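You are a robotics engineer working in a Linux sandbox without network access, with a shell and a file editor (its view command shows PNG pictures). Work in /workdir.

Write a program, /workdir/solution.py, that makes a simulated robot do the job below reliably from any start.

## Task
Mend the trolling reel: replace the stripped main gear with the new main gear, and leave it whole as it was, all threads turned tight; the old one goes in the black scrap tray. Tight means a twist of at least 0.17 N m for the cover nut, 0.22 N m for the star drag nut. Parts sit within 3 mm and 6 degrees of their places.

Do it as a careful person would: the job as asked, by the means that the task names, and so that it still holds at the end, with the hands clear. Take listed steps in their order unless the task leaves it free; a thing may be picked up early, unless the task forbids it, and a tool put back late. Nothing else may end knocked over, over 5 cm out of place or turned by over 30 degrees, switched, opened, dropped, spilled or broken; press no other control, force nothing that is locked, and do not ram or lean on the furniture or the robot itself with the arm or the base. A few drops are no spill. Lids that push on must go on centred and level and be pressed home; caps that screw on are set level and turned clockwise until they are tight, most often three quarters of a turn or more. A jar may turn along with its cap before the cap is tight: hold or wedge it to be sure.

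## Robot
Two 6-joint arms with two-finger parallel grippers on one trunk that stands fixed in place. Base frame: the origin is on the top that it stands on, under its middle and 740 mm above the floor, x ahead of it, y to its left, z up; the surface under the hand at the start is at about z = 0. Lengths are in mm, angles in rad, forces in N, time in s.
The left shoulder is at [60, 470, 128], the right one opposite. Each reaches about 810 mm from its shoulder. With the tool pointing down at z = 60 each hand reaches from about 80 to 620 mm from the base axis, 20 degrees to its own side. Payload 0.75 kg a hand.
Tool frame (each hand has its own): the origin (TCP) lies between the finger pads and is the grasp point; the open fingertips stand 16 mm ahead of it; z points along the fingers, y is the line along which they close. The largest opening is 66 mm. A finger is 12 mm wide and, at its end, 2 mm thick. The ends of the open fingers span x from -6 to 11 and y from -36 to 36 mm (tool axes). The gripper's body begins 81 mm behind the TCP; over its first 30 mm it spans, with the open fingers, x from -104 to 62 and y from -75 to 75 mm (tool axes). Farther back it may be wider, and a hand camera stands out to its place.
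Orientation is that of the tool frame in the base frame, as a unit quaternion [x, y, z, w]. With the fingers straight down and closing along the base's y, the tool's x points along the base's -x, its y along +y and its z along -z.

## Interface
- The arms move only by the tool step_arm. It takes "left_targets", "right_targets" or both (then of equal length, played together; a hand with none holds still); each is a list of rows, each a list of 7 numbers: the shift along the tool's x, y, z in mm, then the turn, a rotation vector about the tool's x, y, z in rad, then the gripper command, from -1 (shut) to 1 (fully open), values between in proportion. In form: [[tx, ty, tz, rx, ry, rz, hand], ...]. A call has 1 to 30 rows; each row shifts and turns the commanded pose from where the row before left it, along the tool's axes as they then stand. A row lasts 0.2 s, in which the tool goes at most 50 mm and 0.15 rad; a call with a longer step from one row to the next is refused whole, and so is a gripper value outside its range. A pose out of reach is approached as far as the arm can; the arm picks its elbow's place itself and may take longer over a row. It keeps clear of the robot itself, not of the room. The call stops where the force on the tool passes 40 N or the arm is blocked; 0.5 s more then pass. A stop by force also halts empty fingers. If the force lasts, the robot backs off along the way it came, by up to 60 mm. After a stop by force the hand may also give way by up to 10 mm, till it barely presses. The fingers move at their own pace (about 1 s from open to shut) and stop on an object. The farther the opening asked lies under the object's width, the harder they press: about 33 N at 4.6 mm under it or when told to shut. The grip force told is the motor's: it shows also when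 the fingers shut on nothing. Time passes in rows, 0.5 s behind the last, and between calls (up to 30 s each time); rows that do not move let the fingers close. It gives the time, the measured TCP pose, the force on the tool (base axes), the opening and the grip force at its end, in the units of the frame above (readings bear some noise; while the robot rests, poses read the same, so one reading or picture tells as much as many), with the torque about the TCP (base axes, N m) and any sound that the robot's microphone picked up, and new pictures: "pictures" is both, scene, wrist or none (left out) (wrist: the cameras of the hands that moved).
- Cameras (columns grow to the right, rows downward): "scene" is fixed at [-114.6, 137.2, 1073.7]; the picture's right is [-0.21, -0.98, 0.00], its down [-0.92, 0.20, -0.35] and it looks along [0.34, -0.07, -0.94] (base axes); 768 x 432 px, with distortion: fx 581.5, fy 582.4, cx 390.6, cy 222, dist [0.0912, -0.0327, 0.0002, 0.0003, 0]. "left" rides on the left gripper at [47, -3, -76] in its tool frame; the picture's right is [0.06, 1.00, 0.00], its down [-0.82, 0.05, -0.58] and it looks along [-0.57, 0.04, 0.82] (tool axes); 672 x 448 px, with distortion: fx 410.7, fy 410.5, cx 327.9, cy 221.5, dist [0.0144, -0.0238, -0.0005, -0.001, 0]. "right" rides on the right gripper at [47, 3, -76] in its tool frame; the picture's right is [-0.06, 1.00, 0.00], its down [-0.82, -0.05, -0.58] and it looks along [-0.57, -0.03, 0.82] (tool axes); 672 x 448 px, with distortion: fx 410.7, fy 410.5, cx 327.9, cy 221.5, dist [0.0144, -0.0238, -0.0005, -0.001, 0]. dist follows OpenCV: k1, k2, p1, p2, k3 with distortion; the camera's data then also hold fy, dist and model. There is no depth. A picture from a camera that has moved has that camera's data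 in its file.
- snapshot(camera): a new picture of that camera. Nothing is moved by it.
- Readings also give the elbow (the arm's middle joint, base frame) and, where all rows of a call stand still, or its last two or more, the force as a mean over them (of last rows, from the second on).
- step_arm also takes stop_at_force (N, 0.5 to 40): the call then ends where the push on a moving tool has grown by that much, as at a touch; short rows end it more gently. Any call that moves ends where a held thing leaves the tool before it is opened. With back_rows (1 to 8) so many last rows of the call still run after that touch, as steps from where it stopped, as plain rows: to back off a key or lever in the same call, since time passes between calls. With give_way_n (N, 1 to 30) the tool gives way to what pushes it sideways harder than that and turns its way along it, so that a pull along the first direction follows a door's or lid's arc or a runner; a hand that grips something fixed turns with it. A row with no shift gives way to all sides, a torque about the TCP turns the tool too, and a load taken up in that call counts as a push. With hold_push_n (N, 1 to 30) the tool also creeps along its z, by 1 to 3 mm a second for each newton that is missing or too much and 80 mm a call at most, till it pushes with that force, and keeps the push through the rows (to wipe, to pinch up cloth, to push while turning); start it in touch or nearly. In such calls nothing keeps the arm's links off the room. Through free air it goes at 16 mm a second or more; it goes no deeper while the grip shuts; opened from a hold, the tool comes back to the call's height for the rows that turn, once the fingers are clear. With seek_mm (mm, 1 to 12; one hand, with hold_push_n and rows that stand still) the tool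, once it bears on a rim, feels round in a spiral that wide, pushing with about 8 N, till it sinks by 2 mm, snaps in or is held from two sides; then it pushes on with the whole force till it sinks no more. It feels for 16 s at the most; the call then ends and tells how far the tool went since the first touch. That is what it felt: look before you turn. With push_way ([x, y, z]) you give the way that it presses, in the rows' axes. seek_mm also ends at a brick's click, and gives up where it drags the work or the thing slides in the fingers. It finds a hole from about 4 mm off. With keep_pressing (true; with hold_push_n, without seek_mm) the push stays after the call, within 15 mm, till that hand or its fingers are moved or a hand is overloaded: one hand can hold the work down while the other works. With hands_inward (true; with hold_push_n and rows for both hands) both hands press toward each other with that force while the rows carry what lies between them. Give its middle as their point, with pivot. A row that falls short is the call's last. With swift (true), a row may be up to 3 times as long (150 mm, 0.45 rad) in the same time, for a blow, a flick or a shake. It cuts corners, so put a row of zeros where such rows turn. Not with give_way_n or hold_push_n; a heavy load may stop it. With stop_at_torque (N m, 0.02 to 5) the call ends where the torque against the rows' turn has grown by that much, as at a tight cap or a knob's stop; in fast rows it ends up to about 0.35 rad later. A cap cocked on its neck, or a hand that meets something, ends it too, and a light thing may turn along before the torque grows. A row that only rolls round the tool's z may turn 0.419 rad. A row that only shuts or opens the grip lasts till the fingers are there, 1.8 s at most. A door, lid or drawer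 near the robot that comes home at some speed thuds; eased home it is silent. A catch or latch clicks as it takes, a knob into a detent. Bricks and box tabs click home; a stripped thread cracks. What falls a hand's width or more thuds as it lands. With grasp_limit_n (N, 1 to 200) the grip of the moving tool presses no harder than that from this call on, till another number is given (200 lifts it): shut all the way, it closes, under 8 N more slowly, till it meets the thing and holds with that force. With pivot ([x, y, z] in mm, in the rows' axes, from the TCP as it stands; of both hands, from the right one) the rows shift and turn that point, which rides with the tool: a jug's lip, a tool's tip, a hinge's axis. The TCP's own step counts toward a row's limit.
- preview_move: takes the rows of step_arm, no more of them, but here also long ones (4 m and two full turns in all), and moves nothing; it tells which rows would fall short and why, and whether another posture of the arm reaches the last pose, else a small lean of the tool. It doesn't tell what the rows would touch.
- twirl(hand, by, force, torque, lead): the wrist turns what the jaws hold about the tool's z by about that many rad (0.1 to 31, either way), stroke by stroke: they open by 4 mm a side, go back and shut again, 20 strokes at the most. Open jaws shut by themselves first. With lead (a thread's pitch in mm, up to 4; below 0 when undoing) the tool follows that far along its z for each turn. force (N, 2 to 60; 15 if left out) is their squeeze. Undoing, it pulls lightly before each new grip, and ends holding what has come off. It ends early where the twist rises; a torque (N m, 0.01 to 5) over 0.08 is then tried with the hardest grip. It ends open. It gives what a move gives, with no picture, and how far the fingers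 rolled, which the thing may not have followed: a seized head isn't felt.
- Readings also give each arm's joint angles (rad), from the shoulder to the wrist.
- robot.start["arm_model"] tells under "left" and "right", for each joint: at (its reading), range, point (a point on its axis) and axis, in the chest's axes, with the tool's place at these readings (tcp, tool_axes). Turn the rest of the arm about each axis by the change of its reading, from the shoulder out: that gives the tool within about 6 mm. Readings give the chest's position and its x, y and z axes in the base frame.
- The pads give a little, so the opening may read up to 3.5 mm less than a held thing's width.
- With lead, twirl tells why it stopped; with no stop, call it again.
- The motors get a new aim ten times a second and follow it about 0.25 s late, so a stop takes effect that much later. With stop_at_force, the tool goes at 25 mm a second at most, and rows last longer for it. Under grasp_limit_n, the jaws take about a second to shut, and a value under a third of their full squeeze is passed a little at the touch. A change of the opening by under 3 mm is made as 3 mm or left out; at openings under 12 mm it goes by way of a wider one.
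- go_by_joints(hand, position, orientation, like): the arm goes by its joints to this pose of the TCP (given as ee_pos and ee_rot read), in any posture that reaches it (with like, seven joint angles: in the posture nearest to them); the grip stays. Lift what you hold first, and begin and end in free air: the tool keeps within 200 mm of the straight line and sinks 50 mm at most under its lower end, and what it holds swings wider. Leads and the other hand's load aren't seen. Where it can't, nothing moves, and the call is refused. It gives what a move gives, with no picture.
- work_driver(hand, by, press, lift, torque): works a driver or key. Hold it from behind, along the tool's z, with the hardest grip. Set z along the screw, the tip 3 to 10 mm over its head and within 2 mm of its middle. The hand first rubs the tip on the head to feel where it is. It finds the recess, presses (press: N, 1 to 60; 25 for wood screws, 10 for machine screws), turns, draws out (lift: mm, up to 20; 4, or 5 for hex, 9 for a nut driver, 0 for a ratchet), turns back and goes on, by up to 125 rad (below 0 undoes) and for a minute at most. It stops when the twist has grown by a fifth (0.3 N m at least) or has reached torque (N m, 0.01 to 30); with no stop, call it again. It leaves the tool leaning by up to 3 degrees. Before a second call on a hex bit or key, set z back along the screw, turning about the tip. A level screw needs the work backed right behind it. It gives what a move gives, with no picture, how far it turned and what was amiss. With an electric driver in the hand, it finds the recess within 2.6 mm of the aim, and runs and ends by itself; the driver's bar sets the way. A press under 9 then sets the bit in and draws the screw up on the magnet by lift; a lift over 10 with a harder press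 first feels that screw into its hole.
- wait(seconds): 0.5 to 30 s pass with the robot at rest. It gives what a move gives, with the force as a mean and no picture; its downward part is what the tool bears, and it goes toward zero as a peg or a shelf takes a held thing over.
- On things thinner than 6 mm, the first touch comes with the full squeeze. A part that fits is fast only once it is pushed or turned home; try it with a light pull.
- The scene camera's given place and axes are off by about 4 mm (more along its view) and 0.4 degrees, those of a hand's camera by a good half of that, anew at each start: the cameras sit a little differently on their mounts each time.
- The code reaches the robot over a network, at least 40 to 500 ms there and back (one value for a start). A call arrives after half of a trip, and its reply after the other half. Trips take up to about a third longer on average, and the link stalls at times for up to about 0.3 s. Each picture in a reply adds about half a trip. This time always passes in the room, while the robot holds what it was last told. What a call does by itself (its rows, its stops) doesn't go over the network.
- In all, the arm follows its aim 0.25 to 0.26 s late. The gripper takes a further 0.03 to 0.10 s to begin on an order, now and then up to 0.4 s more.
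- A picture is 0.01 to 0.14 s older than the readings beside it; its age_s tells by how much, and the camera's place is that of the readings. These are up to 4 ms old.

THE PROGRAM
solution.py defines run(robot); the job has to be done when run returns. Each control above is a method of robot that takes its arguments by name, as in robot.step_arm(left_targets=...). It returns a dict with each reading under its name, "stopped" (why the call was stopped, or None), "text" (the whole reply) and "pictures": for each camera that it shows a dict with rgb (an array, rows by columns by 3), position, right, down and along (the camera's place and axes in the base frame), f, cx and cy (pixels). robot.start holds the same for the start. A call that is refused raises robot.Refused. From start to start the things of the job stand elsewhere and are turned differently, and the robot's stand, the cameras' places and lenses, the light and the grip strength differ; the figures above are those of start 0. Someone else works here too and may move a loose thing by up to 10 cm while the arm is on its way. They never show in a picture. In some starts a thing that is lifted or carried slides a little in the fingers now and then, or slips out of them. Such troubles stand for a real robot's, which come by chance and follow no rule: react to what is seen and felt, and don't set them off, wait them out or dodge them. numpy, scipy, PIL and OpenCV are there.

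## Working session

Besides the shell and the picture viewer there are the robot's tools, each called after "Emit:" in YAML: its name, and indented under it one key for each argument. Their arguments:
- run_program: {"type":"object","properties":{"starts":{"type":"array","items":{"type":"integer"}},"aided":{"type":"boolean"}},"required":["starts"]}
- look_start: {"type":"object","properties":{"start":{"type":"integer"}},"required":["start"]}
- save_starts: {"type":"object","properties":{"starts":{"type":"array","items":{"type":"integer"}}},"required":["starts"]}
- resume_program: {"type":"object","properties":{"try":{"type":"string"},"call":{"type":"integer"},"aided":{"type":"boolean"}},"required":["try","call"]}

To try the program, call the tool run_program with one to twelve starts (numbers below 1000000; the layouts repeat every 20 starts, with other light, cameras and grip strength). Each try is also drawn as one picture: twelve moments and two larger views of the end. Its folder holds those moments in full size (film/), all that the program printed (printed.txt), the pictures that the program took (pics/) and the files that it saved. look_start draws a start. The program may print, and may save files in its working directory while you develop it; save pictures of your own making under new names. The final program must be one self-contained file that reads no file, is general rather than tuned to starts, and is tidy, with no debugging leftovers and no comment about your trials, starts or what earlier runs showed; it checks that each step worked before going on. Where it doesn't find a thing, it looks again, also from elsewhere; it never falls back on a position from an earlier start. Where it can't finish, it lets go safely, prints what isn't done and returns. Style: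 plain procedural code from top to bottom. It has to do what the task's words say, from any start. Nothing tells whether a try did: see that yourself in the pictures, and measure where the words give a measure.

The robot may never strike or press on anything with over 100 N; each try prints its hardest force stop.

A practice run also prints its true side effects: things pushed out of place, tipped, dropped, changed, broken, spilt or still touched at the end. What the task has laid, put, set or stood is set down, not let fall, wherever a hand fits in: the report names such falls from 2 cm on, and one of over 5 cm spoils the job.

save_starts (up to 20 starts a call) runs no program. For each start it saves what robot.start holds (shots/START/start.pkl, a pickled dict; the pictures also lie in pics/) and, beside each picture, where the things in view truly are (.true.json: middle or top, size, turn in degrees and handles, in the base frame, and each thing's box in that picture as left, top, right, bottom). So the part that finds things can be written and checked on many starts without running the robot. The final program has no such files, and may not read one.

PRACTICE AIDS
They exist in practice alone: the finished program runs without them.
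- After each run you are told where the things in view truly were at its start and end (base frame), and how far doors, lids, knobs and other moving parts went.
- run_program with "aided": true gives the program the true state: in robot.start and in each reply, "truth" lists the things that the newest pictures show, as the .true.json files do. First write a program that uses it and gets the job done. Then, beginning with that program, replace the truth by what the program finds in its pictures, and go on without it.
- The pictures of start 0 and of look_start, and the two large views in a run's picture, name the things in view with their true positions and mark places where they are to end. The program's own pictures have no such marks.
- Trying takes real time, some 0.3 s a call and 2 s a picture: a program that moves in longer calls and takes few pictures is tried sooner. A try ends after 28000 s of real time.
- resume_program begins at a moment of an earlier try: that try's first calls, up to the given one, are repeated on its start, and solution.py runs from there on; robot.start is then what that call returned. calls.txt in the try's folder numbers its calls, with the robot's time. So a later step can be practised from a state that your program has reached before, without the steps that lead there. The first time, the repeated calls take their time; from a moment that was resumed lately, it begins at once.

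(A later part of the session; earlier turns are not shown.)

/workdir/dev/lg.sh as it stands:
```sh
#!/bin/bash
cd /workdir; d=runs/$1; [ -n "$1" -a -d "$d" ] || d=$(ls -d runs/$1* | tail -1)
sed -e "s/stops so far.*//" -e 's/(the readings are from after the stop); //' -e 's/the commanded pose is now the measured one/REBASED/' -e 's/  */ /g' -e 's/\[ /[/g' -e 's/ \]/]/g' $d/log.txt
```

```bash
cd /workdir/dev; ./lg.sh 044_start143 | awk -F'[][]' '$2>=884 && $2<=935' | cut -c1-220 | head -40; ./lg.sh 044_start143 | awk -F'[][]' '$2>=745 && $2<=757' | cut -c1-220; python3 vw.py 044_start143:758 044_start143:760 044_start143:762 044_start143:764 -c 2 -s 1
```

```text
[885] grip new pad [159.2 240.6 20.9] z [0.6 -1.1] lag [0.6 -2. 3.4 -0.7 -0.2 0.3] w 25.2 F [1.2 -2.1 0.3] [-0.12 -0.18 -0.04] roll 0.2 
[894] held new 0.19 [-0.12 -0.21 -0.18 0.06 -0.05 -0.2] MOVED 0.27 [0.17 -0.23 8.58 0.08 0.22 -0.24]
[895] settle 0 [-0.89 -2.18 2.61 -0.33 -0.14 -0.3]
[896] lower pad [296.9 -0.1 45.2] z [-0.5 -0.4] lag [1.7 -1.5 5.2 -0.7 -0.6 0.1] w 24.9 F [1.2 -2. 2.1] [0.17 -0.02 -0.03] roll -0.45 
[897] lower pad [298.1 0.4 38.4] z [-0.1 -0.5] lag [1.1 -2. 4.9 -0.6 -0.3 0.2] w 24.9 F [1.1 -1.1 0.9] [0.16 0.13 -0.01] roll -0.45 
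[898] lower pad [298.2 0.5 31.5] z [-0.1 -0.5] lag [1. -2.1 4.9 -0.6 -0.3 0.2] w 24.9 F [0.2 -1.5 1.3] [0.08 0.1 0.02] roll -0.45 
[899] lower pad [298.2 0.1 28.9] z [-0.1 -0.5] lag [1. -1.8 5. -0.6 -0.3 0.2] w 24.9 F [0.3 -2.6 1.6] [0.09 0.08 -0.01] roll -0.45 
[900] lower pad [298.4 0.1 27.2] z [-0.1 -0.5] lag [0.9 -1.7 4.2 -0.6 -0.3 0.2] w 24.9 F [2. -1.3 2.] [0.14 0.12 0.02] roll -0.45 
[901] lower pad [298.5 -0.2 25.1] z [-0.1 -0.5] lag [0.7 -1.4 3.8 -0.6 -0.3 0.2] w 24.9 F [1.4 -0.9 1.] [0.11 0.11 -0.01] roll -0.45 
[902] lower pad [298.5 -0.4 22.9] z [0.1 -0.5] lag [0.7 -1.2 3.5 -0.6 -0.1 0.2] w 24.9 F [1.1 -2. 1.7] [0.1 0.13 0.] roll -0.45 
[903] lower pad [298.7 -0.6 20.8] z [0. -0.6] lag [-0.1 -1.4 3. -0.6 -0. 0.3] w 24.9 F [1.9 -3.6 7.8] [0.29 -0.04 -0.05] roll -0.45 
[904] lower pad [298.6 -0.8 20.8] z [0. -0.6] lag [-0.1 -1.1 0.6 -0.6 -0. 0.1] w 24.9 F [1.3 -2.5 10.8] [0.34 -0.02 -0.01] roll -0.45 
[904] set new 0.6
[908] part new 0.81 [-3.91 -1.98 -0.48 -0. 0. -0.09] [294.56 0.09 0.14]
[910] GRIP right new True lean -0.0 42.0
[913] part new 0.83 [-6.23 2.33 -1.08 0. 0. -0.05] [288.33 2.42 -0.94]
[916] settle 2 [0.42 0.27 1.78 0.62 -0.29 -0.02]
[917] part new 0.76 [0.21 0.35 -0.46 0. 0. -0.06] [288.54 2.77 -1.4]
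[918] settle 0 [-0.06 0.28 -0.85 -0.06 -0.05 0.1]
[919] grip new pad [287.9 2. 9.1] z [-0.2 -0.1] lag [4.5 1.4 6.6 0.9 -0.4 -0.2] w 25.2 F [-2.8 -5.2 4.2] [0.06 -0.25 -0.04] roll 0.0 
[929] settle 2 [-0.47 0.53 1.34 1.09 -0.52 0.05]
[930] held new 0.7 [0.62 -0.01 1.95 -0.01 0.1 -0.01] 0.74 [-0.04 -0.11 3.75 -0.01 -0.67 -0.03]
[932] settle 1 [-0.44 -0.17 -0.52 -0.15 0.11 0.06]
[932] over tip pad [0. 0.4 207.9] z [-0.1 -0.1] lag [-1.1 -4.4 20. 2.1 -0.3 0.1] w 24.9 F [1.7 12.7 2.9] [0.11 0. 0.] roll -0.08 
[933] lower pad [0. 0. 205.5] z [-0. -0.] lag [-0.1 -3.6 20.6 2.5 -0.4 0.1] w 24.9 F [3.3 14.6 3.2] [-0.19 -0.02 -0.02] roll -0.07 
[934] lower pad [0.2 0.1 203.3] z [-0. -0.2] lag [-0.2 -3.3 20.8 2.5 -0.5 0.1] w 24.9 F [3.1 15.3 2.4] [-0.17 0. 0.01] roll -0.08 
[935] lower pad [0.6 -0.1 202.7] z [-0.1 -0.1] lag [0.1 -2.9 19.4 2.4 -0.5 0.1] w 24.9 F [2. 12.5 1.8] [-0.2 -0.02 -0.05] roll -0.07 
[745] search new 0.07 [242. -619. 26.] 86; 0.07 [82. 265. 26.] 90; 0.07 [269. -615. 0.] 0; cpu 79
[748] slack [-27.87 -4.17]
[749] see None 0 0.3 [-6.96 -0.79 2.11 -1.75 -1.54 -0.23]
[749] see None 24 0.79 [-11.31 -1.62 -16.13 -0.91 2.26 -0.5]
[749] surprise 1.4
[751] see None 0 0.81 [4.85 1.86 -0.86 -0.57 -0.56 0.06]
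[751] surprise 14.9
[753] see None 0 0.8 [0.44 2.69 0.83 0.02 -0.23 0.56]
[753] surprise 4.6
[755] see None 0 0.79 [-4.9 -2.53 0.68 0.41 0.11 -0.25]
[755] surprise 11.9
[755] errors [0.01 -0.54 -1.75 0.16 0.37 2.64] [0.94 0.47 -1.26] [164.56 15.64 -0.46]
```

View /workdir/v/a.png

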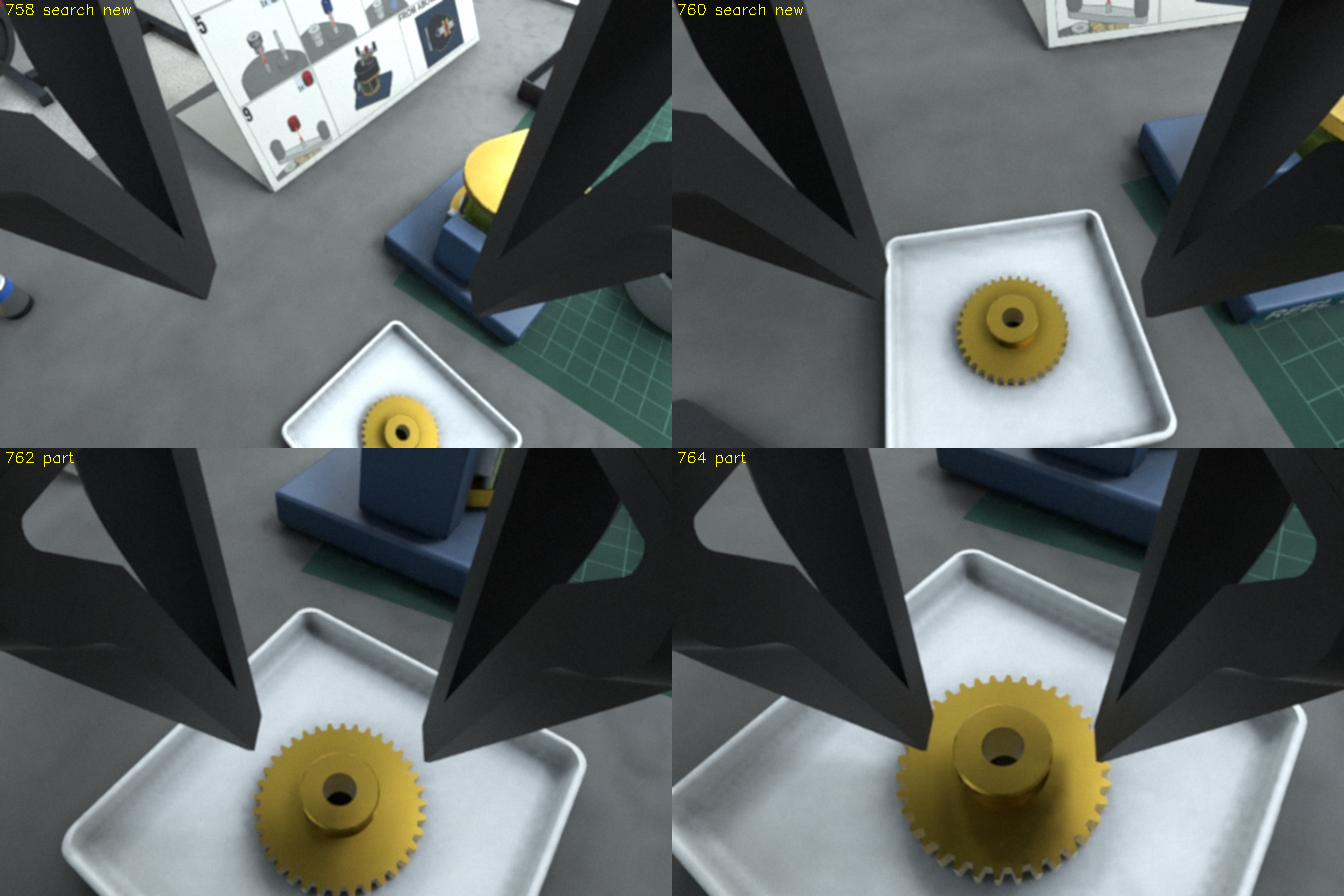

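```bash
cd /workdir/dev; cat see.py; ./lg.sh 044_start143 | grep -E "mount"; cat vw.py
```

```text
from ctl import *


# ---------------------------------------------------------------- seeing things where they are expected

REEL_TOP = frame((0, 0, 150))
WIDE = (10, 10, 8, 8, 6, 6, 4, 4, 3, 3, 2, 2)  # the sigmas of a fit, from a rough guess
NEAR = (6, 6, 4, 3, 3, 2, 2, 1.5, 1.5)  # and from a good one


def look(robot, arm):
    """A picture from the hand, with the camera's true pose and what the fingers and their load hide."""
    cam, tool = dict(robot.snapshot(camera=arm['side'])['pictures'][arm['side']]), inv(arm['mount'])
    cam['q'] = inverse(arm['chain'], camera_pose(cam) @ inv(arm['given mount']), arm['q'])
    cam['T'] = true_pose(arm, cam['q']) @ arm['mount']
    cam['fingers'] = fingers_at(tool, arm['width'])
    cam['hand'] = cam['fingers'] + ([(SHAPES[arm['held']], tool @ arm['hold'])] if arm['held'] else [])
    return cam


def hiding(cam, items):
    """The hand and a list of (solids, pose), in the camera's frame."""
    return cam['hand'] + [(solids, inv(cam['T']) @ T) for solids, T in items]


def grid(reach, step):
    """Level shifts of up to reach."""
    a = np.arange(-(reach // step), reach // step + 1) * step
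    shifts = np.stack(np.meshgrid(a, a, [0.0]), -1).reshape(-1, 3)
    return shifts[norm(shifts, axis=1) <= reach]


def heights(low, high):
    """Upright shifts."""
    return np.outer(np.arange(low, high + 0.1, 0.75), (0, 0, 1))


def best_match(cam, solids, P, shifts, turns, others, tint=None):
    """The pose P, shifted and turned about the upright so that it suits the picture best."""
    view = inv(cam['T'])
    turned = [frame(P[:3, 3], turn) @ frame(-P[:3, 3]) @ P for turn in turns]
    scores = [scan(cam, solids, view @ Q, shifts @ view[:3, :3].T, 3, others, tint) for Q in turned]
    k, i = np.unravel_index(np.argmax(scores), np.shape(scores))
    return frame(shifts[i]) @ turned[k]


def learn(arm, q, seen, H, moved):
    """A Kalman step on the arm's errors and the reel's place, from the reel's top as seen in the camera's frame.
    moved: how far the reel may have gone since the last look. Tells whether what was seen is credible."""
    def miss(x):
        top = arm['reel'] @ frame(x[12:15], x[15]) @ REEL_TOP
        return untwist(inv(seen) @ inv(true_pose(arm, q, x[:12]) @ arm['mount']) @ top)

    P = arm['doubt'] + np.diag(np.r_[np.zeros(12), moved, moved, min(moved / 3, 0.7), moved / 80] ** 2)
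    x = np.r_[arm['errors'], 0, 0, 0, 0]
    r = miss(x)
    J = np.transpose([(miss(x + 1e-4 * d) - r) / 1e-4 for d in np.eye(16)])
    S = inv(J @ P @ J.T + inv(H) + np.diag(np.square([.3, .3, .3, .003, .003, .003])))
    dbg('surprise', round(r @ S @ r, 1))  #D
    if r @ S @ r > 60:
        return False
    K = P @ J.T @ S
    x -= K @ r
    arm['doubt'] = P - K @ J @ P
    arm['errors'], arm['reel'] = x[:12], arm['reel'] @ frame(x[12:15], x[15])
    return True


def fit_reel(job, arm, cam, name, moved, tilt):
    """Fits the reel without the named part in a picture, and learns from it. tilt: how far the camera may be tilted
    against what is known. Tells whether the reel was there."""
    view, top = inv(cam['T']), arm['reel'] @ REEL_TOP
    solids = placed(reel_shape(job, name), inv(REEL_TOP))
    unsure = {lost: PARTS[lost]['seat'] for lost in job['last'] if lost in PARTS}
    if name:
        unsure[name] = job['on'][name]
    others = hiding(cam, [(SHAPES[part], arm['reel'] @ P) for part, P in unsure.items()])
    spread = [8, 8, 8, tilt, tilt, 0.05]
    seen, score, H = fit_pose(cam, solids, view @ top, NEAR, spread, others)
    dbg('see', name, 0, round(score, 2), untwist(inv(view @ top) @ seen) * (1, 1, 1, 57, 57, 57))  #D
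    if moved > 5 or (score < 0.7 and not arm['held']):
        guess = best_match(cam, solids, top, grid(24 + moved, 2.0), (-0.1, -0.05, 0, 0.05, 0.1), others)
        other = fit_pose(cam, solids, view @ guess, WIDE, spread, others)
        dbg('see', name, 24, round(other[1], 2), untwist(inv(view @ top) @ other[0]) * (1, 1, 1, 57, 57, 57))  #D
        if other[1] > score + 0.01:
            (seen, score, H), moved = other, max(moved, 12)
    return score > 0.56 and learn(arm, cam['q'], seen, H, moved)


def fit_on_shaft(job, arm, cam, name):
    """Finds how high on its shaft a part sits and how it is turned. Tells whether it was there."""
    solids, period = SHAPES[name], PARTS[name]['period']
    others = hiding(cam, [(reel_shape(job, name), arm['reel'])])
    turns = np.arange(-period / 2, period / 2, 0.04) if period and name != 'cover' else (0,)
    guess = best_match(cam, solids, arm['reel'] @ job['on'][name], heights(-4.5, 4.5), turns, others)
    spread = [0.3, 0.3, 2, 0.01, 0.01, 0.05 if period else 0.001]
    seen, score, _ = fit_pose(cam, solids, inv(cam['T']) @ guess, NEAR, spread, others)
    P = inv(arm['reel']) @ cam['T'] @ seen
    dbg('fitted', name, round(score, 2), untwist(inv(PARTS[name]['seat']) @ P) * (1, 1, 1, 57, 57, 57))  #D
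    if score > 0.6:
        job['on'][name] = frame((*PARTS[name]['seat'][:2, 3], P[2, 3]), yaw_of(P))
    return score > 0.6


def see_reel(robot, job, arm, name=None, moved=1.5):
    """Finds the reel in a new picture, and then by itself the named part on it. Tells whether they were there."""
    cam = look(robot, arm)
    found = fit_reel(job, arm, cam, name, moved, 0.05)
    if not found and arm['calibrated']:
        found = fit_reel(job, arm, cam, name, 12, 0.002)
    cam['T'] = true_pose(arm, cam['q']) @ arm['mount']
    found = found and (not name or fit_on_shaft(job, arm, cam, name))
    keep(cam, job, arm)  #D
    return found


def check_on_shaft(robot, job, arm, name):
    """Makes sure that a part is on its shaft; if it isn't, it counts as lost."""
    if not any(see_reel(robot, job, arm, name) for _ in range(2)):
        job['last'][name] = (arm['reel'] @ job['on'].pop(name))[:3, 3]
        raise Trouble('the %s is not seen on the reel' % TITLES[name])


def seated(job, name):
    """Tells whether a part was seen at the height of its seat, which is then taken for exact."""
    P, seat = job['on'][name], PARTS[name]['seat']
    if abs(P[2, 3] - seat[2, 3]) > 4.5:
        return False
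    job['on'][name] = frame(seat[:3, 3], yaw_of(P))
    return True


def see_held(robot, arm):
    """Finds how the part sits in the fingers, in which it may have slid."""
    cam, shape, hold = look(robot, arm), SHAPES[arm['held']], arm['hold']
    tool, solids = inv(arm['mount']), placed(shape, hold)
    seen, score, _ = fit_pose(cam, solids, tool, NEAR, [0.25, 0.2, 0.4, .003, .005, .01], cam['fingers'])
    slid = inv(cam['T']) @ best_match(cam, shape, cam['T'] @ tool @ hold, heights(-9, 3.75), (0,), cam['fingers'])
    other, match, _ = fit_pose(cam, solids, slid @ inv(hold), NEAR, [0.25, 0.2, 1.5, .003, .03, .01], cam['fingers'])
    dbg('held', arm['held'], round(score, 2), untwist(inv(tool) @ seen) * (1, 1, 1, 57, 57, 57), 'MOVED' if match > score + 0.05 else '', round(match, 2), untwist(inv(tool) @ other) * (1, 1, 1, 57, 57, 57))  #D
    if match > score + 0.05:
        seen, score = other, match
    if score > 0.6:
        arm['hold'] = inv(tool) @ seen @ hold
    keep(cam, DEV['job'], arm, 'held', [(arm['held'], tool @ arm['hold'])])  #D


def fit_lying(cam, solids, P, others, tilt, sigmas=NEAR):
    """Fits a thing that lies at about P and may be tilted by that much more. Gives its pose and how well it fits."""
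    middle, spread = frame(np.mean(bounds(solids, P), 0)), [8, 8, 1 + 15 * tilt, tilt, tilt, 0.1]
    seen, score, _ = fit_pose(cam, placed(solids, inv(middle) @ P), inv(cam['T']) @ middle, sigmas, spread, others)
    return cam['T'] @ seen @ inv(middle) @ P, score


def refit(job, arm, cam, name, P, reach):
    """The best fit (score, pose) in a picture of a thing that lies within reach of P."""
    others, upright, fits = hiding(cam, things(job, arm, name)), P[2, 2] > 0.95, []
    turns = (0,) if P[2, 2] > 0.999 and RESTS[name][0] == 0 else (-0.1, 0, 0.1)
    for guess in (P, best_match(cam, SHAPES[name], P, grid(reach, 1.5), turns, cam['hand'], TINTS[name])):
        if upright:
            Q, score = fit_lying(cam, SHAPES[name], levelled(guess), others, 0.005)
            fits.append((score, levelled(Q)))
        if name != 'tray':
            Q, score = fit_lying(cam, SHAPES[name], guess, others, 0.08)
            fits.append((score - 0.07 * upright, Q))
    return max(fits, key=first)


def turned_over(name, P):
    return P @ twist([0, 0, bounds(SHAPES[name], frame())[1][2], np.pi, 0, 0])


def right_way_up(cam, name, P):
    """The pose P of a cap or a star that rests on one of its ends, turned over if the picture tells so.
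    The cap's underside has a dark bore, the star's a chamfered one."""
    upright = P[2, 2] > 0
    top = inv(cam['T']) @ (turned_over(name, P) if upright else P)
    if name == 'cap':
        rings = [np.float32(project(cam, apply(top, ring(r, 0))).T[:, None]) for r in (1.5, 6)]
        middle, rim = (np.median(cv2.remap(cam['rgb'][..., 0], *uv, cv2.INTER_LINEAR)) for uv in rings)
        dbg('bore', round(middle / rim, 2), P[2, 2].round(1))  #D
        wrong = middle < 0.72 * rim if upright else middle > 0.88 * rim
    else:
        chamfer = placed([bore(5.6, 0)], top)[0]['edges']
        *_, w, share = edge_misses(cam, chamfer[:, :3], chamfer[:, 3:6], 0.8)
        dbg('chamfer', round(w.sum() / share.sum(), 2), P[2, 2].round(1))  #D
        wrong = w.sum() > 0.12 * share.sum() if upright else w.sum() < 0.07 * share.sum()
    return turned_over(name, P) if wrong else P


def in_the_air(job, solids, P):
    """Whether a thing at P would rest neither on the table nor on anything known."""
    return bounds(solids, P)[0][2] > 12 and not collide([(solids, P)], things(job, job['right']), 10)


def see_lying(robot, job, arm, name, reach):
    """Finds a thing within reach of where it is thought to lie; if it isn't there, it counts as lost.
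    Tells how far off it was."""
    cam, P = look(robot, arm), job['lying'].pop(name)
    score, Q = refit(job, arm, cam, name, P, reach)
    if name == 'nut' and abs(P[2, 2]) > 0.9:
        other = refit(job, arm, cam, name, turned_over(name, P), reach)
        dbg('nutway', round(score, 2), round(other[0], 2))  #D
        if other[0] > score + 0.04:
            score, Q = other
    dbg('part', name, round(score, 2), gap(P, Q) * (1, 1, 1, 57, 57, 57), Q[:3, 3])  #D
    keep(cam, job, arm, 'part', [(name, inv(cam['T']) @ Q)])  #D
    if score < 0.62 or in_the_air(job, SHAPES[name], Q):
        job['last'][name] = P[:3, 3]
        raise Trouble('the %s is not where it was' % TITLES[name])
    if name in ('cap', 'star') and abs(Q[2, 2]) > 0.9:
        Q = right_way_up(cam, name, Q)
    job['lying'][name] = Q
    return norm(Q[:3, 3] - P[:3, 3]) + 50 * norm(Q[:3, 2] - P[:3, 2])
[0] mount left [-0.61 4.03 -8.53 -0.01 -0. 0.02]
[0] mount right [-3.03 -3.73 -2.52 0. -0. -0.]
import sys,pickle,glob,argparse
from util import *
from see import *
from mont import mont
def last(): return sorted(glob.glob('/workdir/runs/*'))[-1]
def rundir(r): return last() if r is None else (glob.glob(f'/workdir/runs/{r}')+glob.glob(f'/workdir/runs/{r}*'))[0]
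def cam_of(r,n):
    d=pickle.load(open(f'{rundir(r)}/cam_{int(n):03d}.pkl','rb'))
    if 'png' in d['cam']: d['cam']['rgb']=cv2.imdecode(d['cam']['png'],1)
    return d
if __name__=='__main__':
    p=argparse.ArgumentParser();p.add_argument('n',nargs='*');p.add_argument('-r');p.add_argument('-c',type=int,default=2);p.add_argument('-s',type=float,default=1);p.add_argument('-o',action='store_true');p.add_argument('-k',type=int,nargs=4);p.add_argument('-g',type=float,default=1)
    a=p.parse_args(); ims=[]
    for n in a.n or [f.split('_')[-1][:-4] for f in sorted(glob.glob(rundir(a.r)+'/cam_*.pkl'))]:
        r,n=n.split(':') if ':' in n else (a.r,n)
        d=cam_of(r,n); c=d['cam']; items=[]
        if a.o:
            items=[(SHAPES[k],T) for k,T in c.get('show',())]
            if d['reel'] is not None: items+=[(SHAPES[k],inv(c['T'])@d['reel']@T) for k,T in d['on'].items()]
        H,W=c['rgb'].shape[:2]
        crop=None if a.k is None else (W-a.k[2],H-a.k[3],W-a.k[0],H-a.k[1])
        im=overlay(c,items,a.s,others=fingers_at(inv(d['mount']),d['width']) if W<700 else (),crop=crop,gamma=a.g)
        im=np.ascontiguousarray(im); cv2.putText(im,f"{n} {d['tag']}",(4,14),0,0.5,(0,255,255),1); ims.append(im)
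    mont(ims,'/workdir/v/a.png',a.c)
```

```bash
cd /workdir; for d in runs/0[2-4]*_start*; do [ -f $d/log.txt ] && echo "$(basename $d) $(grep -h '^\[0\] mount' $d/log.txt | sed -e 's/\[0\] mount//' -e 's/  */ /g' | tr '\n' ' ')"; done | awk '{split($1,a,"_"); if(!(a[2] in s)){s[a[2]]=1; print}}' | cut -c1-170; ls shots | head -50; cat dev/geo.py
```

```text
020_start0 
021_start1  right 0.81 [-0.64 -1.57 -3.05 0. -0. -0. ]  left 0.85 [-1.9 0.72 -1.9 0. -0. 0. ] 
021_start17  right 0.84 [ 2.13 -0.84 -6.13 -0. -0. 0. ]  left 0.84 [-2.5 -1.89 1.91 0. 0. -0. ] 
022_start2  right 0.84 [-0.06 -0.09 -1.27 0. -0. -0.01]  left 0.85 [-0.02 0.46 2.04 -0. -0. 0. ] 
022_start3  right 0.79 [-0.24 1.21 -0.71 -0. -0. -0. ]  left 0.86 [-1.49 -1.01 -0.07 -0. -0. 0. ] 
023_start8  right 0.84 [-3.45 3.62 0.28 -0. -0. -0. ]  left 0.83 [ 1.96 -0.67 -0.39 -0. -0. 0. ] 
028_start4  right 0.83 [-2.11 -2.26 -0.28 -0. -0. 0. ]  left 0.83 [ 2.47 -0.41 -1.88 -0. -0. 0. ] 
028_start5  right 0.86 [-0.6 2.52 3.28 -0. 0. -0. ]  left 0.85 [-2.07 0.19 1.4 -0. -0. 0.01] 
030_start6  left 0.81 [-2.89 -0.93 -1.27 0. -0. 0. ]  right 0.86 [-0.06 1.16 -2.55 0. -0. -0. ] 
030_start7  left 0.85 [-1.86 -2.19 1.06 -0. -0. 0. ]  right 0.83 [-3.26 -1.02 -0.36 -0. 0. 0. ] 
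032_start10  left 0.86 [-0.9 0.61 1.06 0. 0. -0. ]  right 0.82 [ 5.46 -0.78 -3.8 -0. -0. -0. ] 
032_start9  left 0.86 [-1.09 -1.5 -0.16 0. -0. -0. ]  right 0.86 [-2.27 0.48 -2.43 -0. -0. -0. ] 
033_start101  left 0.86 [ 1.74 0.78 -2.33 0. -0. 0. ]  right 0.84 [-1.46 -0.52 1.13 0. -0. -0. ] 
033_start102  left 0.86 [ 0.27 -1.57 0.26 -0. -0. 0. ]  right 0.83 [ 0.34 -0.4 0.38 -0. 0. 0. ] 
033_start104  left 0.8 [-2.96 -2.21 3.08 0. -0. -0. ]  right 0.86 [-2.08 -1.79 0.64 -0. -0. 0. ] 
033_start106  left 0.85 [ 1.12 -3.57 -1.58 -0. 0. 0. ]  right 0.85 [-0.13 0.63 -2.95 -0. -0. 0. ] 
033_start111  left 0.82 [-0.12 -1.03 0.41 0. -0. -0. ]  right 0.85 [ 0.09 0.82 -1.61 -0. 0. -0. ] 
033_start112  left 0.86 [-4.62 0.74 1.31 0. -0. -0. ]  right 0.86 [-5.67 -1.98 2.67 0. -0. -0. ] 
033_start113  left 0.74 [-3.24 2.21 0.25 -0. -0. 0. ]  right 0.82 [-0.69 -1.19 -0.28 0. -0. -0. ] 
033_start114  left 0.85 [-2.59 0.51 0.3 -0. -0. 0. ]  right 0.85 [-2.79 -1.39 0.2 -0. -0. -0. ] 
034_start115  left 0.85 [ 2.26 -0.27 -5.03 0. -0. -0. ]  right 0.86 [ 0.33 1.82 -0.78 -0. -0. 0. ] 
034_start116  left 0.85 [ 4.44 -0.66 -0.62 -0. 0. 0. ]  right 0.83 [-2.98 -0.9 1.49 -0. 0. 0. ] 
034_start117  left 0.86 [-2.11 0.34 -1.07 0. -0. -0. ]  right 0.86 [ 0.76 2.79 -1.06 0. -0. -0. ] 
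034_start118  left 0.85 [-1.5 1.29 2.23 0. -0. 0. ]  right 0.85 [-0.63 0.43 0.41 0. -0. -0. ] 
034_start119  left 0.86 [ 0.64 0.24 -3.57 -0. -0. 0. ]  right 0.75 [-1.1 0.57 -1.32 -0. -0. 0. ] 
034_start120  left 0.84 [-2.97 -1.03 -2.35 -0. -0. 0. ]  right 0.86 [-2.24 1.8 -0.8 0. -0. -0. ] 
035_start121  left 0.86 [-0.37 -2.48 -0.02 0. -0. -0. ]  right 0.85 [ 0.92 -2.52 -5.56 0. -0. -0. ] 
035_start122  left 0.86 [-0.71 -0.49 -2.03 0. -0. -0. ]  right 0.86 [-2.05 -0.81 -0.09 0. 0. -0. ] 
035_start123  left 0.83 [-1.46 0.04 -3.35 0. -0. -0. ]  right 0.8 [-0.89 -1.95 0.95 0. -0. -0. ] 
035_start124  left 0.87 [ 1.99 0.24 -0.38 -0. 0. 0. ]  right 0.84 [-2.33 -1.73 -1.8 0. -0. -0. ] 
035_start125  left 0.86 [ 0.01 -1.63 -2.43 0. -0. -0. ]  right 0.86 [ 2.05 2.12 1.16 0. -0. -0. ] 
035_start126  left 0.86 [-1.18 -0.27 -1.08 -0. -0. 0. ]  right 0.79 [ 1.57 -0.86 -4.24 -0. 0. -0. ] 
036_start127  left 0.84 [-5.13 -0.08 1.32 -0. -0. 0. ]  right 0.83 [-2.5 -0.66 0.47 0. -0. -0. ] 
036_start128  left 0.85 [ 1.27 -1.31 -1.7 -0. -0. 0. ]  right 0.8 [-2.05 -0.11 -0.1 0. -0. -0. ] 
036_start129  left 0.82 [-1.69 -0.96 -1.59 -0. -0. 0. ]  right 0.83 [-0.41 1.43 -0.84 -0. -0. 0. ] 
036_start130  left 0.87 [-1.02 -2.03 -0.27 -0. -0. 0. ]  right 0.78 [ 1.15 0.2 -3.92 -0. -0. -0. ] 
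036_start131  left 0.84 [ 2.25 -1.55 -0.95 0. -0. 0. ]  right 0.83 [-1.5 -0.15 0.75 -0. -0. -0. ] 
036_start132  left 0.86 [-3.78 1.05 1.14 -0. -0. 0. ]  right 0.84 [-2.38 1.33 -0.15 -0. 0. 0. ] 
037_start133  left 0.86 [ 2.08 -0.01 -2.66 -0. -0. 0. ]  right 0.85 [-0.27 0.43 -1.48 0. -0. -0. ] 
037_start134  left 0.84 [-0.92 1.34 -0.09 0. -0. -0. ]  right 0.85 [ 0.61 0.76 -0.66 0. -0. -0. ] 
037_start135  left 0.86 [-0.68 1.37 1.04 0. -0. -0. ]  right 0.86 [-1.72 -1.4 -2.88 0. -0. -0. ] 
037_start136  left 0.86 [ 0. 1.38 0.44 -0. -0. 0. ]  right 0.81 [ 0.14 1.75 -0.42 0. -0. -0.01] 
037_start137  left 0.84 [-3.13 -0.58 2.85 0. -0. -0. ]  right 0.79 [ 0.71 -1.73 -2.94 0. -0. -0. ] 
037_start138  left 0.85 [-1.31 -1.11 -1.07 -0. -0. 0. ]  right 0.87 [ 1.12 0.48 -5.29 -0. -0. -0. ] 
040_start13  left 0.86 [-2.74 1.54 2.91 0. -0. -0. ]  right 0.86 [-2.77 -3.31 -0.93 0. -0. -0. ] 
040_start18  left 0.84 [ 1.48 2.02 -5.88 0. -0. -0. ]  right 0.81 [-3.88 0.13 4.16 -0. -0. 0. ] 
040_start19  left 0.85 [-0.24 -1.58 -1.24 0. -0. -0. ]  right 0.85 [ 2.19 -0.04 -3.49 0. -0. -0. ] 
043_start139  left [-0.34 0. -0.41 -0. -0. 0. ]  right [-3.45 -1.12 1.56 0. -0. -0. ] 
043_start140  left [ 2.26 2.69 -5.19 0. 0. -0. ]  right [-0.38 -0.15 -1.74 -0. -0. 0. ] 
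043_start141  left [ 0.72 -0.83 -2.22 0. -0. -0. ]  right [-1.36 0.66 -2.14 -0. -0. 0. ] 
043_start142  left [-2.9 0.06 -1.04 -0. -0. 0. ]  right [-1.15 -1.3 2.8 0. -0. -0. ] 
043_start143  left [-0.61 4.03 -8.53 -0.01 -0. 0.02]  right [-3.03 -3.73 -2.52 0. -0. -0. ] 
043_start144  left [-1.95 1.24 1.21 0. -0. -0. ]  right [-3.13 1.54 5.04 0. 0. -0. ] 
044_start145  left [ 1.09 0.06 2.85 -0. 0. 0.01]  right [ 0.2 1.06 -3.94 0. -0. -0. ] 
044_start146  left [-1.67 0.71 2.37 0. 0. -0. ]  right [-2.42 -1.1 0.27 0. -0. -0. ] 
044_start147  left [-1.82 0.38 3.76 0. -0. 0. ]  right [-3.32 -0.5 0.56 0. -0. -0. ] 
044_start148  left [-1.64 1.77 1.77 -0. 0. 0. ]  right [-5.75 0.23 3.7 -0. -0. 0. ] 
0
1
10
11
12
13
14
15
16
17
18
19
2
3
4
5
6
7
8
9
"""Mends a trolling reel: takes it apart down to the main gear, puts the stripped gear in the scrap tray, fits the new
gear and builds the reel up again.

Things are found by fitting the edges of simple models to the pictures. The reel itself serves to learn how far each
arm's readings are off. The right hand does the work; the left one hands over what lies on its side. Each step is
checked by sight or by feel, and is begun afresh after a mishap.

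Lengths are in mm and angles in rad. Poses are 4 x 4 matrices, in the base frame unless said otherwise.
"""
from itertools import product
from operator import itemgetter

import cv2
import numpy as np
from numpy.linalg import inv, norm
from scipy.spatial import ConvexHull
from scipy.spatial.transform import Rotation

TURN = 2 * np.pi
first = itemgetter(0)


# ---------------------------------------------------------------- poses

def frame(p=(0, 0, 0), yaw=0.0):
    T = np.eye(4)
    T[:2, :2] = [[np.cos(yaw), -np.sin(yaw)], [np.sin(yaw), np.cos(yaw)]]
    T[:3, 3] = p
    return T


def pose(p, axes):
    """The pose at p whose x, y and z axes are closest to the three given ones."""
    T = frame(p)
    T[:3, :3] = Rotation.from_matrix(np.transpose(axes)).as_matrix()
    return T


def twist(v):
    """The pose with the shift v[:3] and the rotation vector v[3:]."""
    T = frame(v[:3])
    T[:3, :3] = Rotation.from_rotvec(v[3:]).as_matrix()
    return T


def untwist(T):
    return np.r_[T[:3, 3], Rotation.from_matrix(T[:3, :3]).as_rotvec()]


def gap(A, B):
    """Shift and turn, in the base frame, that take pose A to pose B."""
    return np.r_[B[:3, 3] - A[:3, 3], Rotation.from_matrix(B[:3, :3] @ A[:3, :3].T).as_rotvec()]


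def distance(A, B):
    """How far apart two poses are, a turn counting as the way that it takes a point 40 mm off."""
    return norm(gap(A, B) * (1, 1, 1, 40, 40, 40))


def apply(T, p):
    return np.asarray(p, float) @ T[:3, :3].T + T[:3, 3]


def yaw_of(T):
    return np.arctan2(T[1, 0], T[0, 0])


def raised(T, z):
    return frame((0, 0, z)) @ T


def backed(T, z):
    return T @ frame((0, 0, -z))


def levelled(T):
    return frame(T[:3, 3], yaw_of(T))


def wrap(angle, period=TURN):
    return (angle + period / 2) % period - period / 2


# ---------------------------------------------------------------- shapes
# A shape is a list of convex solids. A solid has corners, bounding planes and edges. Each row of its edges holds a
# point, the step to the next one, the normals of the two faces that meet there, and whether they meet sharply.
# One without planes is a mere drawing: it is seen, but hides nothing and touches nothing.

def ring(r, z, x=0.0, y=0.0, n=48):
    a = np.arange(n) * TURN / n
    return np.c_[x + r * np.cos(a), y + r * np.sin(a), np.full(n, float(z))]


def solid(points, spacing=1.5, seen=True):
    """The convex hull of points. seen: whether its edges are to be looked for in pictures."""
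    points = np.asarray(points, float)
    hull = ConvexHull(points)
    normals, rows = hull.equations[:, :3], []
    for f, corners in enumerate(hull.simplices):
        for k, g in enumerate(hull.neighbors[f]):
            bend = normals[f] @ normals[g]
            if seen and g > f and bend < 0.99999:
                a, b = points[np.delete(corners, k)]
                n = max(1, round(norm(b - a) / spacing))
                for s in (np.arange(n) + 0.5) / n:
                    rows.append(np.r_[a + s * (b - a), (b - a) / n, normals[f], normals[g], bend < 0.8])
    middle = (points.max(0) + points.min(0)) / 2
    return dict(points=points[hull.vertices], planes=np.unique(hull.equations.round(6), axis=0),
                edges=np.reshape(rows, (-1, 13)), middle=middle, radius=norm(points - middle, axis=1).max())


def lathe(profile, x=0.0, y=0.0, **options):
    return solid(np.vstack([ring(r, z, x, y) for r, z in profile]), **options)


def prism(outline, z0, z1, **options):
    return solid([(x, y, z) for x, y in outline for z in (z0, z1)], **options)


def box(x0, x1, y0, y1, z0, z1, **options):
    return prism([(x0, y0), (x1, y0), (x1, y1), (x0, y1)], z0, z1, **options)


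def bore(r, z, x=0.0, up=1):
    """The rim of a hole, drawn on a face that looks up or down."""
    p = ring(r, z, x, n=32)
    step = (np.roll(p, -1, 0) - np.roll(p, 1, 0)) / 2
    return dict(points=p, planes=None, edges=np.c_[p, step, np.tile([0, 0, up, 0, 0, up, 1], (32, 1))])


def placed(solids, T):
    """The same solids, moved by T."""
    moved, R = [], T[:3, :3].T
    for s in solids:
        e = s['edges']
        edges = np.c_[apply(T, e[:, :3]), e[:, 3:6] @ R, e[:, 6:9] @ R, e[:, 9:12] @ R, e[:, 12]]
        s = dict(s, points=apply(T, s['points']), edges=edges)
        if s['planes'] is not None:
            normals = s['planes'][:, :3] @ R
            s.update(planes=np.c_[normals, s['planes'][:, 3] - normals @ T[:3, 3]], middle=apply(T, s['middle']))
        moved.append(s)
    return moved


def bounds(solids, T):
    """The lowest and the highest corner of the box round solids at T."""
    p = apply(T, np.vstack([s['points'] for s in solids]))
    return p.min(0), p.max(0)


def touch(a, b, T, margin):
    """Whether the solid a, at T in the frame of b, comes closer to b than margin. The cheap tests come first."""
    if norm(apply(T, a['middle']) - b['middle']) > a['radius'] + b['radius'] + margin:
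        return False
    for c, d, P in ((a, b, T), (b, a, inv(T))):
        if (apply(P, c['points']) @ d['planes'][:, :3].T + d['planes'][:, 3]).min(0).max() > margin:
            return False
    differences = (apply(T, a['points'])[:, None] - b['points']).reshape(-1, 3)
    return ConvexHull(differences, qhull_options='QJ').equations[:, 3].max() <= margin


def collide(these, those, margin):
    """Whether any solids of two lists of (solids, pose) come closer than margin."""
    for (A, P), (B, Q) in product(these, those):
        T = inv(Q) @ P
        for a, b in product(A, B):
            if a['planes'] is not None and b['planes'] is not None and touch(a, b, T, margin):
                return True
    return False


def sunk(solids, T, body):
    """How deep the corners of solids at T lie in another solid."""
    p = apply(T, np.vstack([s['points'] for s in solids]))
    return -(p @ body['planes'][:, :3].T + body['planes'][:, 3]).max(1).min()


# ---------------------------------------------------------------- matching shapes to pictures
# Here points and poses are in the camera's frame, and others is a list of (solids, pose) that may hide a shape.

def camera_pose(cam):
    return pose(cam['position'], (cam['right'], cam['down'], cam['along']))


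def project(cam, p):
    z = np.maximum(p[:, 2], 1.0)
    x, y = p[:, 0] / z, p[:, 1] / z
    k1, k2, p1, p2, k3 = cam['dist']
    r2 = np.minimum(x * x + y * y, 1.3)
    s = 1 + r2 * (k1 + r2 * (k2 + r2 * k3))
    return np.c_[cam['f'] * (x * s + 2 * p1 * x * y + p2 * (r2 + 2 * x * x)) + cam['cx'],
                 cam['fy'] * (y * s + p1 * (r2 + 2 * y * y) + 2 * p2 * x * y) + cam['cy']]


def in_view(cam, p, margin=0):
    uv = project(cam, p)
    return (p[:, 2] > 20) & (uv > margin).all(1) & (uv < np.subtract(cam['rgb'].shape[1::-1], 1 + margin)).all(1)


def depth_along(others, rays, shrink=0.0):
    """The least multiple of each ray at which it meets one of the solids."""
    best = np.full(len(rays), np.inf)
    for solids, T in others:
        eye, way = inv(T)[:3, 3], rays @ T[:3, :3]
        unit = way / norm(way, axis=1, keepdims=True)
        for s in solids:
            if s['planes'] is None:
                continue
            off = s['middle'] - eye
            near = np.flatnonzero(off @ off - np.maximum(unit @ off, 0) ** 2 < s['radius'] ** 2)
            inside = -(s['planes'][:, :3] @ eye + s['planes'][:, 3]) - shrink
            rate = way[near] @ s['planes'][:, :3].T
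            t = inside / np.where(np.abs(rate) < 1e-9, 1e-9, rate)
            front = np.where(rate < -1e-9, t, 0).max(1, initial=0)
            back = np.where(rate >= -1e-9, t, np.inf).min(1, initial=np.inf)
            best[near] = np.minimum(best[near], np.where(front < back, front, np.inf))
    return best


def visible_edges(cam, solids, T, others=(), margin=3):
    """Points and steps, in their own frame, of the outlines and sharp edges of solids at T that the camera sees."""
    e = np.vstack([s['edges'] for s in solids])
    view = inv(T)[:3, 3] - e[:, :3]
    a, b = (view * e[:, 6:9]).sum(1) > 0, (view * e[:, 9:12]).sum(1) > 0
    e = e[(a != b) | (a & (e[:, 12] > 0))]
    e = e[in_view(cam, apply(T, e[:, :3]), margin)]
    e = e[depth_along([(solids, T), *others], apply(T, e[:, :3]), 0.12) > 1]
    return e[:, :3], e[:, 3:6]


def image_normals(cam, p, step):
    """Where edge points lie in the picture, the edge's normals there, and the share that each has by its length."""
    uv = project(cam, p)
    t = project(cam, p + step) - uv
    length = norm(t, axis=1) + 1e-9
    return uv, t[:, ::-1] * (-1, 1) / length[:, None], np.minimum(length / 5, 1)


def log_image(cam):
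    """The picture on a scale on which an edge is as strong in shadow as in light."""
    if 'log' not in cam:
        cam['log'] = cv2.GaussianBlur(np.log(cam['rgb'].astype(np.float32) + 25), (0, 0), 0.7)
    return cam['log']


def edge_peaks(cam, uv, normal, reach):
    """Offsets along each normal at which the picture has an edge that runs the same way, and their strengths."""
    s = np.arange(-reach - 2, reach + 3, dtype=np.float32)
    sideways = np.array([-1.5, 0, 1.5])[:, None, None] * (normal[:, ::-1] * (1, -1))[:, None, None]
    samples = (uv[:, None, None] + s[:, None] * normal[:, None, None] + sideways).astype(np.float32)
    values = cv2.remap(log_image(cam), samples.reshape(len(uv), -1, 2), None, cv2.INTER_LINEAR,
                       borderMode=cv2.BORDER_REPLICATE).reshape(len(uv), 3, len(s), 3)
    profile = values.mean(1)
    slope = norm(profile[:, 2:] - profile[:, :-2], axis=2) / 2
    cross = norm(values[:, 2, 2:-2] - values[:, 0, 2:-2], axis=2) / 3
    a, b, c = slope[:, :-2], slope[:, 1:-1], slope[:, 2:]
    offset = s[2:-2] + np.clip(0.5 * (a - c) / np.minimum(a - 2 * b + c, -1e-6), -0.5, 0.5)
    strength = ((b >= a) & (b > c)) * b ** 4 / (b ** 4 + 0.035 ** 4) * (0.5 + 0.5 * np.minimum(b / 0.2, 1))
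    return offset, strength / (1 + (cross / (0.45 * b + 1e-6)) ** 4)


def edge_misses(cam, p, step, sigma):
    """For edge points: their normals, the way in px to the picture's edge, the weight of that, and their shares."""
    uv, normal, share = image_normals(cam, p, step)
    offset, strength = edge_peaks(cam, uv, normal, int(2.5 * sigma) + 2)
    w = strength * np.exp(-0.5 * (offset / sigma) ** 2)
    total = w.sum(1) + 1e-9
    return normal, (w * offset).sum(1) / total, share * total / (total + 0.15), share


def fit_pose(cam, solids, T, sigmas, spread, others=()):
    """Fits solids that are at about T, with one step for each of sigmas (px). spread: how far T may be off, along and
    about its own axes. Gives the pose, the share of the edges that were found, and the pose's information matrix."""
    prior = T
    H = stiffness = np.diag(1 / np.square(spread))
    for k, sigma in enumerate(sigmas):
        if k % 3 == 0:
            own, step = visible_edges(cam, solids, T, others)
            if len(own) < 5:
                return T, 0.0, H
        p = apply(T, own)
        normal, miss, w, share = edge_misses(cam, p, step @ T[:3, :3].T, sigma)
        n = normal * (cam['f'], cam['fy']) / p[:, 2:]
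        by_shift = np.c_[n, -(n * p[:, :2]).sum(1) / p[:, 2]] @ T[:3, :3]
        J = np.c_[by_shift, np.cross(own, by_shift)]
        Jw = J.T * (w / max(1.5, sigma) ** 2)
        H = Jw @ J + stiffness
        T = T @ twist(np.linalg.solve(H, Jw @ miss - stiffness @ untwist(inv(prior) @ T)))
    return T, w.sum() / share.sum(), H


def edge_maps(cam, spread):
    """For 12 directions, how well each pixel lies on an edge with that normal, beyond the clutter round it."""
    if ('maps', spread) not in cam:
        gx, gy = (cv2.Sobel(log_image(cam), cv2.CV_32F, dx, 1 - dx) / 8 for dx in (1, 0))
        xx, xy, yy = (gx * gx).sum(2), (gx * gy).sum(2), (gy * gy).sum(2)
        strength, angle = (xx + yy) / (xx + yy + 0.035 ** 2), np.arctan2(2 * xy, xx - yy)
        disk = cv2.getStructuringElement(cv2.MORPH_ELLIPSE, (2 * spread - 1, 2 * spread - 1))
        maps = []
        for k in range(12):
            m = cv2.dilate(np.float32(strength * np.maximum(np.cos(angle - k * TURN / 12), 0) ** 3), disk)
            clutter = cv2.GaussianBlur(m, (0, 0), 6 + 2 * spread)
            maps.append(np.pad(cv2.GaussianBlur(m, (0, 0), 0.5 * spread) - 0.6 * clutter, 1))
        cam['maps', spread] = np.array(maps)
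    return cam['maps', spread]


def tint_map(cam, tint):
    """1 where the picture has a colour within tint, a half where glare hides the colour."""
    if tint not in cam:
        hsv = cv2.cvtColor(cv2.GaussianBlur(cam['rgb'].astype(np.float32) / 255, (0, 0), 0.8), cv2.COLOR_RGB2HSV)
        hsv[..., 0] = (hsv[..., 0] + 60) % 360 - 60
        cam[tint] = np.pad(np.maximum(cv2.inRange(hsv, *tint) > 0, 0.5 * (cam['rgb'][..., :2].min(2) > 240)), 1)
    return cam[tint]


def scan(cam, solids, T, shifts, spread, others=(), tint=None):
    """How well the edges, within spread px, and the colour of solids at T suit the picture after each of the shifts."""
    def pixels(points):
        uv = project(cam, (shifts[:, None] + points).reshape(-1, 3)).reshape(len(shifts), len(points), 2)
        uv = np.clip(uv + 1.5, 0, np.add(cam['rgb'].shape[1::-1], 1)).astype(int)
        return uv[..., 1], uv[..., 0]

    own, step = visible_edges(cam, solids, T, others, -200)
    if len(own) < 8:
        return np.zeros(len(shifts))
    pick = np.linspace(0, len(own) - 1, min(120, len(own))).astype(int)
    p = apply(T, own[pick])
    _, normal, share = image_normals(cam, p, step[pick] @ T[:3, :3].T)
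    kind = np.round(np.arctan2(normal[:, 1], normal[:, 0]) * 12 / np.pi).astype(int) % 12
    share = share / (np.bincount(kind, share)[kind] + share.sum() / 12)  # one long straight edge must not decide
    score = edge_maps(cam, spread)[(kind, *pixels(p))] @ share / share.sum()
    if not tint:
        return score
    inner = np.vstack([0.65 * points + 0.35 * s['middle'] for s in solids if s['planes'] is not None
                       for points in (s['points'], s['edges'][::12, :3])])
    inner = apply(T, inner[np.linspace(0, len(inner) - 1, 25).astype(int)])
    inner = inner[depth_along(others, inner) > 0.95]
    return score * tint_map(cam, tint)[pixels(inner)].sum(1) / max(len(inner), 1)
```

Emit:
save_starts:
  starts: [143,115,121,140,144,148,132,138,112,113,5001,5002,5003,5004,5005,5006,5007,5008,5009,5010]

```text
shots/143: start.pkl, pics/000_scene.true.json, pics/000_right.true.json, pics/000_left.true.json
shots/115: start.pkl, pics/000_scene.true.json, pics/000_right.true.json, pics/000_left.true.json
shots/121: start.pkl, pics/000_scene.true.json, pics/000_right.true.json, pics/000_left.true.json
shots/140: start.pkl, pics/000_scene.true.json, pics/000_right.true.json, pics/000_left.true.json
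shots/144: start.pkl, pics/000_scene.true.json, pics/000_right.true.json, pics/000_left.true.json
shots/148: start.pkl, pics/000_scene.true.json, pics/000_right.true.json, pics/000_left.true.json
shots/132: start.pkl, pics/000_scene.true.json, pics/000_right.true.json, pics/000_left.true.json
shots/138: start.pkl, pics/000_scene.true.json, pics/000_right.true.json, pics/000_left.true.json
shots/112: start.pkl, pics/000_scene.true.json, pics/000_right.true.json, pics/000_left.true.json
shots/113: start.pkl, pics/000_scene.true.json, pics/000_right.true.json, pics/000_left.true.json
shots/5001: start.pkl, pics/000_scene.true.json, pics/000_right.true.json, pics/000_left.true.json
shots/5002: start.pkl, pics/000_scene.true.json, pics/000_right.true.json, pics/000_left.true.json
shots/5003: start.pkl, pics/000_scene.true.json, pics/000_right.true.json, pics/000_left.true.json
shots/5004: start.pkl, pics/000_scene.true.json, pics/000_right.true.json, pics/000_left.true.json
shots/5005: start.pkl, pics/000_scene.true.json, pics/000_right.true.json, pics/000_left.true.json
shots/5006: start.pkl, pics/000_scene.true.json, pics/000_right.true.json, pics/000_left.true.json
shots/5007: start.pkl, pics/000_scene.true.json, pics/000_right.true.json, pics/000_left.true.json
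shots/5008: start.pkl, pics/000_scene.true.json, pics/000_right.true.json, pics/000_left.true.json
shots/5009: start.pkl, pics/000_scene.true.json, pics/000_right.true.json, pics/000_left.true.json
shots/5010: start.pkl, pics/000_scene.true.json, pics/000_right.true.json, pics/000_left.true.json
```

```bash
cd /workdir/dev; cat util.py; cat kin.py
```

```text
import json,cv2,numpy as np,glob,pickle
from geo import *
np.set_printoptions(precision=2, suppress=True, linewidth=170)
def load(f):
    f=f[:-4] if f.endswith('.png') else f
    c=json.load(open(f+'.json')); c['rgb']=cv2.imread(f+'.png')[:,:,::-1].copy(); c['name']=f
    c.setdefault('fy',c['f']); c.setdefault('dist',[0]*5)
    return c
def overlay(cam,items,scale=2,rot=True,others=(),crop=None,gamma=1.0):
    im=cam['rgb'][:,:,::-1]
    if gamma!=1: im=(255*(im/255.)**gamma).astype(np.uint8)
    im=cv2.resize(im,None,fx=scale,fy=scale,interpolation=cv2.INTER_CUBIC)
    cols=[(0,255,255),(255,0,255),(255,255,0),(0,128,255),(0,255,0),(255,255,255)]
    for i,(s,T) in enumerate(items):
        p,_=visible_edges(cam,s,T,list(items[:i])+list(items[i+1:])+list(others))
        for u in project(cam,apply(T,p)):
            x,y=np.round((u+.5)*scale-.5).astype(int)
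            if scale>=3: cv2.circle(im,(x,y),1,cols[i%6],-1)
            else: im[y,x]=cols[i%6]
    if crop is not None:
        x0,y0,x1,y1=[int(c*scale) for c in crop]; im=im[max(y0,0):y1,max(x0,0):x1]
    return cv2.rotate(im,cv2.ROTATE_180) if rot else im
def pose(r,h):
    T=np.eye(4); T[:3,:3]=Rot.from_quat(r[h+'_ee_rot']).as_matrix(); T[:3,3]=r[h+'_ee_pos']; return T
def calib_run(d):
    log=pickle.load(open(d+'/log.pkl','rb'))
    files=sorted(f for f in glob.glob(d+'/pics/*.png') if not f.split('/')[-1].startswith('000'))
    skip={1,37,39,41,43,45,47,49,51,53,55,56}
    idx=[i for i in range(1,len(log)) if i not in {1}|set(range(38,56,2))|{56}]
    assert len(idx)==len(files),(len(idx),len(files))
    out=[]
    for i,f in zip(idx,files):
        c=load(f); c['r']=log[i]; c['side']=log[i]['h']; c['tool']=pose(log[i],c['side']); c['w']=log[i][c['side']+'_grip_width']
        c['q']=np.array(log[i][c['side']+'_joint angles'])[[0,1,3,4,5,6]]
        out.append(c)
    return log,out
from geo import *


# ---------------------------------------------------------------- the arms' kinematics

JOINTS = [0, 1, 3, 4, 5, 6]  # of the seven readings, those that are real joints


def chain_of(start, side):
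    """An arm's joints and its tool in the base frame, as they stand at the angles 'at'."""
    model, chest = start['arm_model'][side], pose(start['chest position'], start['chest axes'])
    at, limits, points, axes = (np.array(model[key])[JOINTS] for key in ('at', 'range', 'point', 'axis'))
    return dict(at=at, limits=limits, points=apply(chest, points), tool=chest @ pose(model['tcp'], model['tool_axes']),
                axes=axes / norm(axes, axis=1, keepdims=True) @ chest[:3, :3].T)


def forward(chain, q):
    """The tool's pose at the joint angles q, and its Jacobian (shift of the TCP, turn) in the base frame."""
    T, points, axes = np.eye(4), [], []
    turns = Rotation.from_rotvec(chain['axes'] * (q - chain['at'])[:, None]).as_matrix()
    for point, axis, R in zip(chain['points'], chain['axes'], turns):
        points.append(apply(T, point))
        axes.append(T[:3, :3] @ axis)
        step = np.eye(4)
        step[:3, :3], step[:3, 3] = R, point - R @ point
        T = T @ step
    T = T @ chain['tool']
    return T, np.c_[np.cross(axes, T[:3, 3] - np.array(points)), axes].T


def inverse(chain, T, q):
    """The joint angles near q that bring the tool to T."""
    for _ in range(40):
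        now, J = forward(chain, q)
        step = np.linalg.lstsq(J, gap(now, T), rcond=None)[0]
        q = q + step * min(1, 0.4 / (np.abs(step).max() + 1e-12))
        if np.abs(step).max() < 1e-6:
            break
    return q
```

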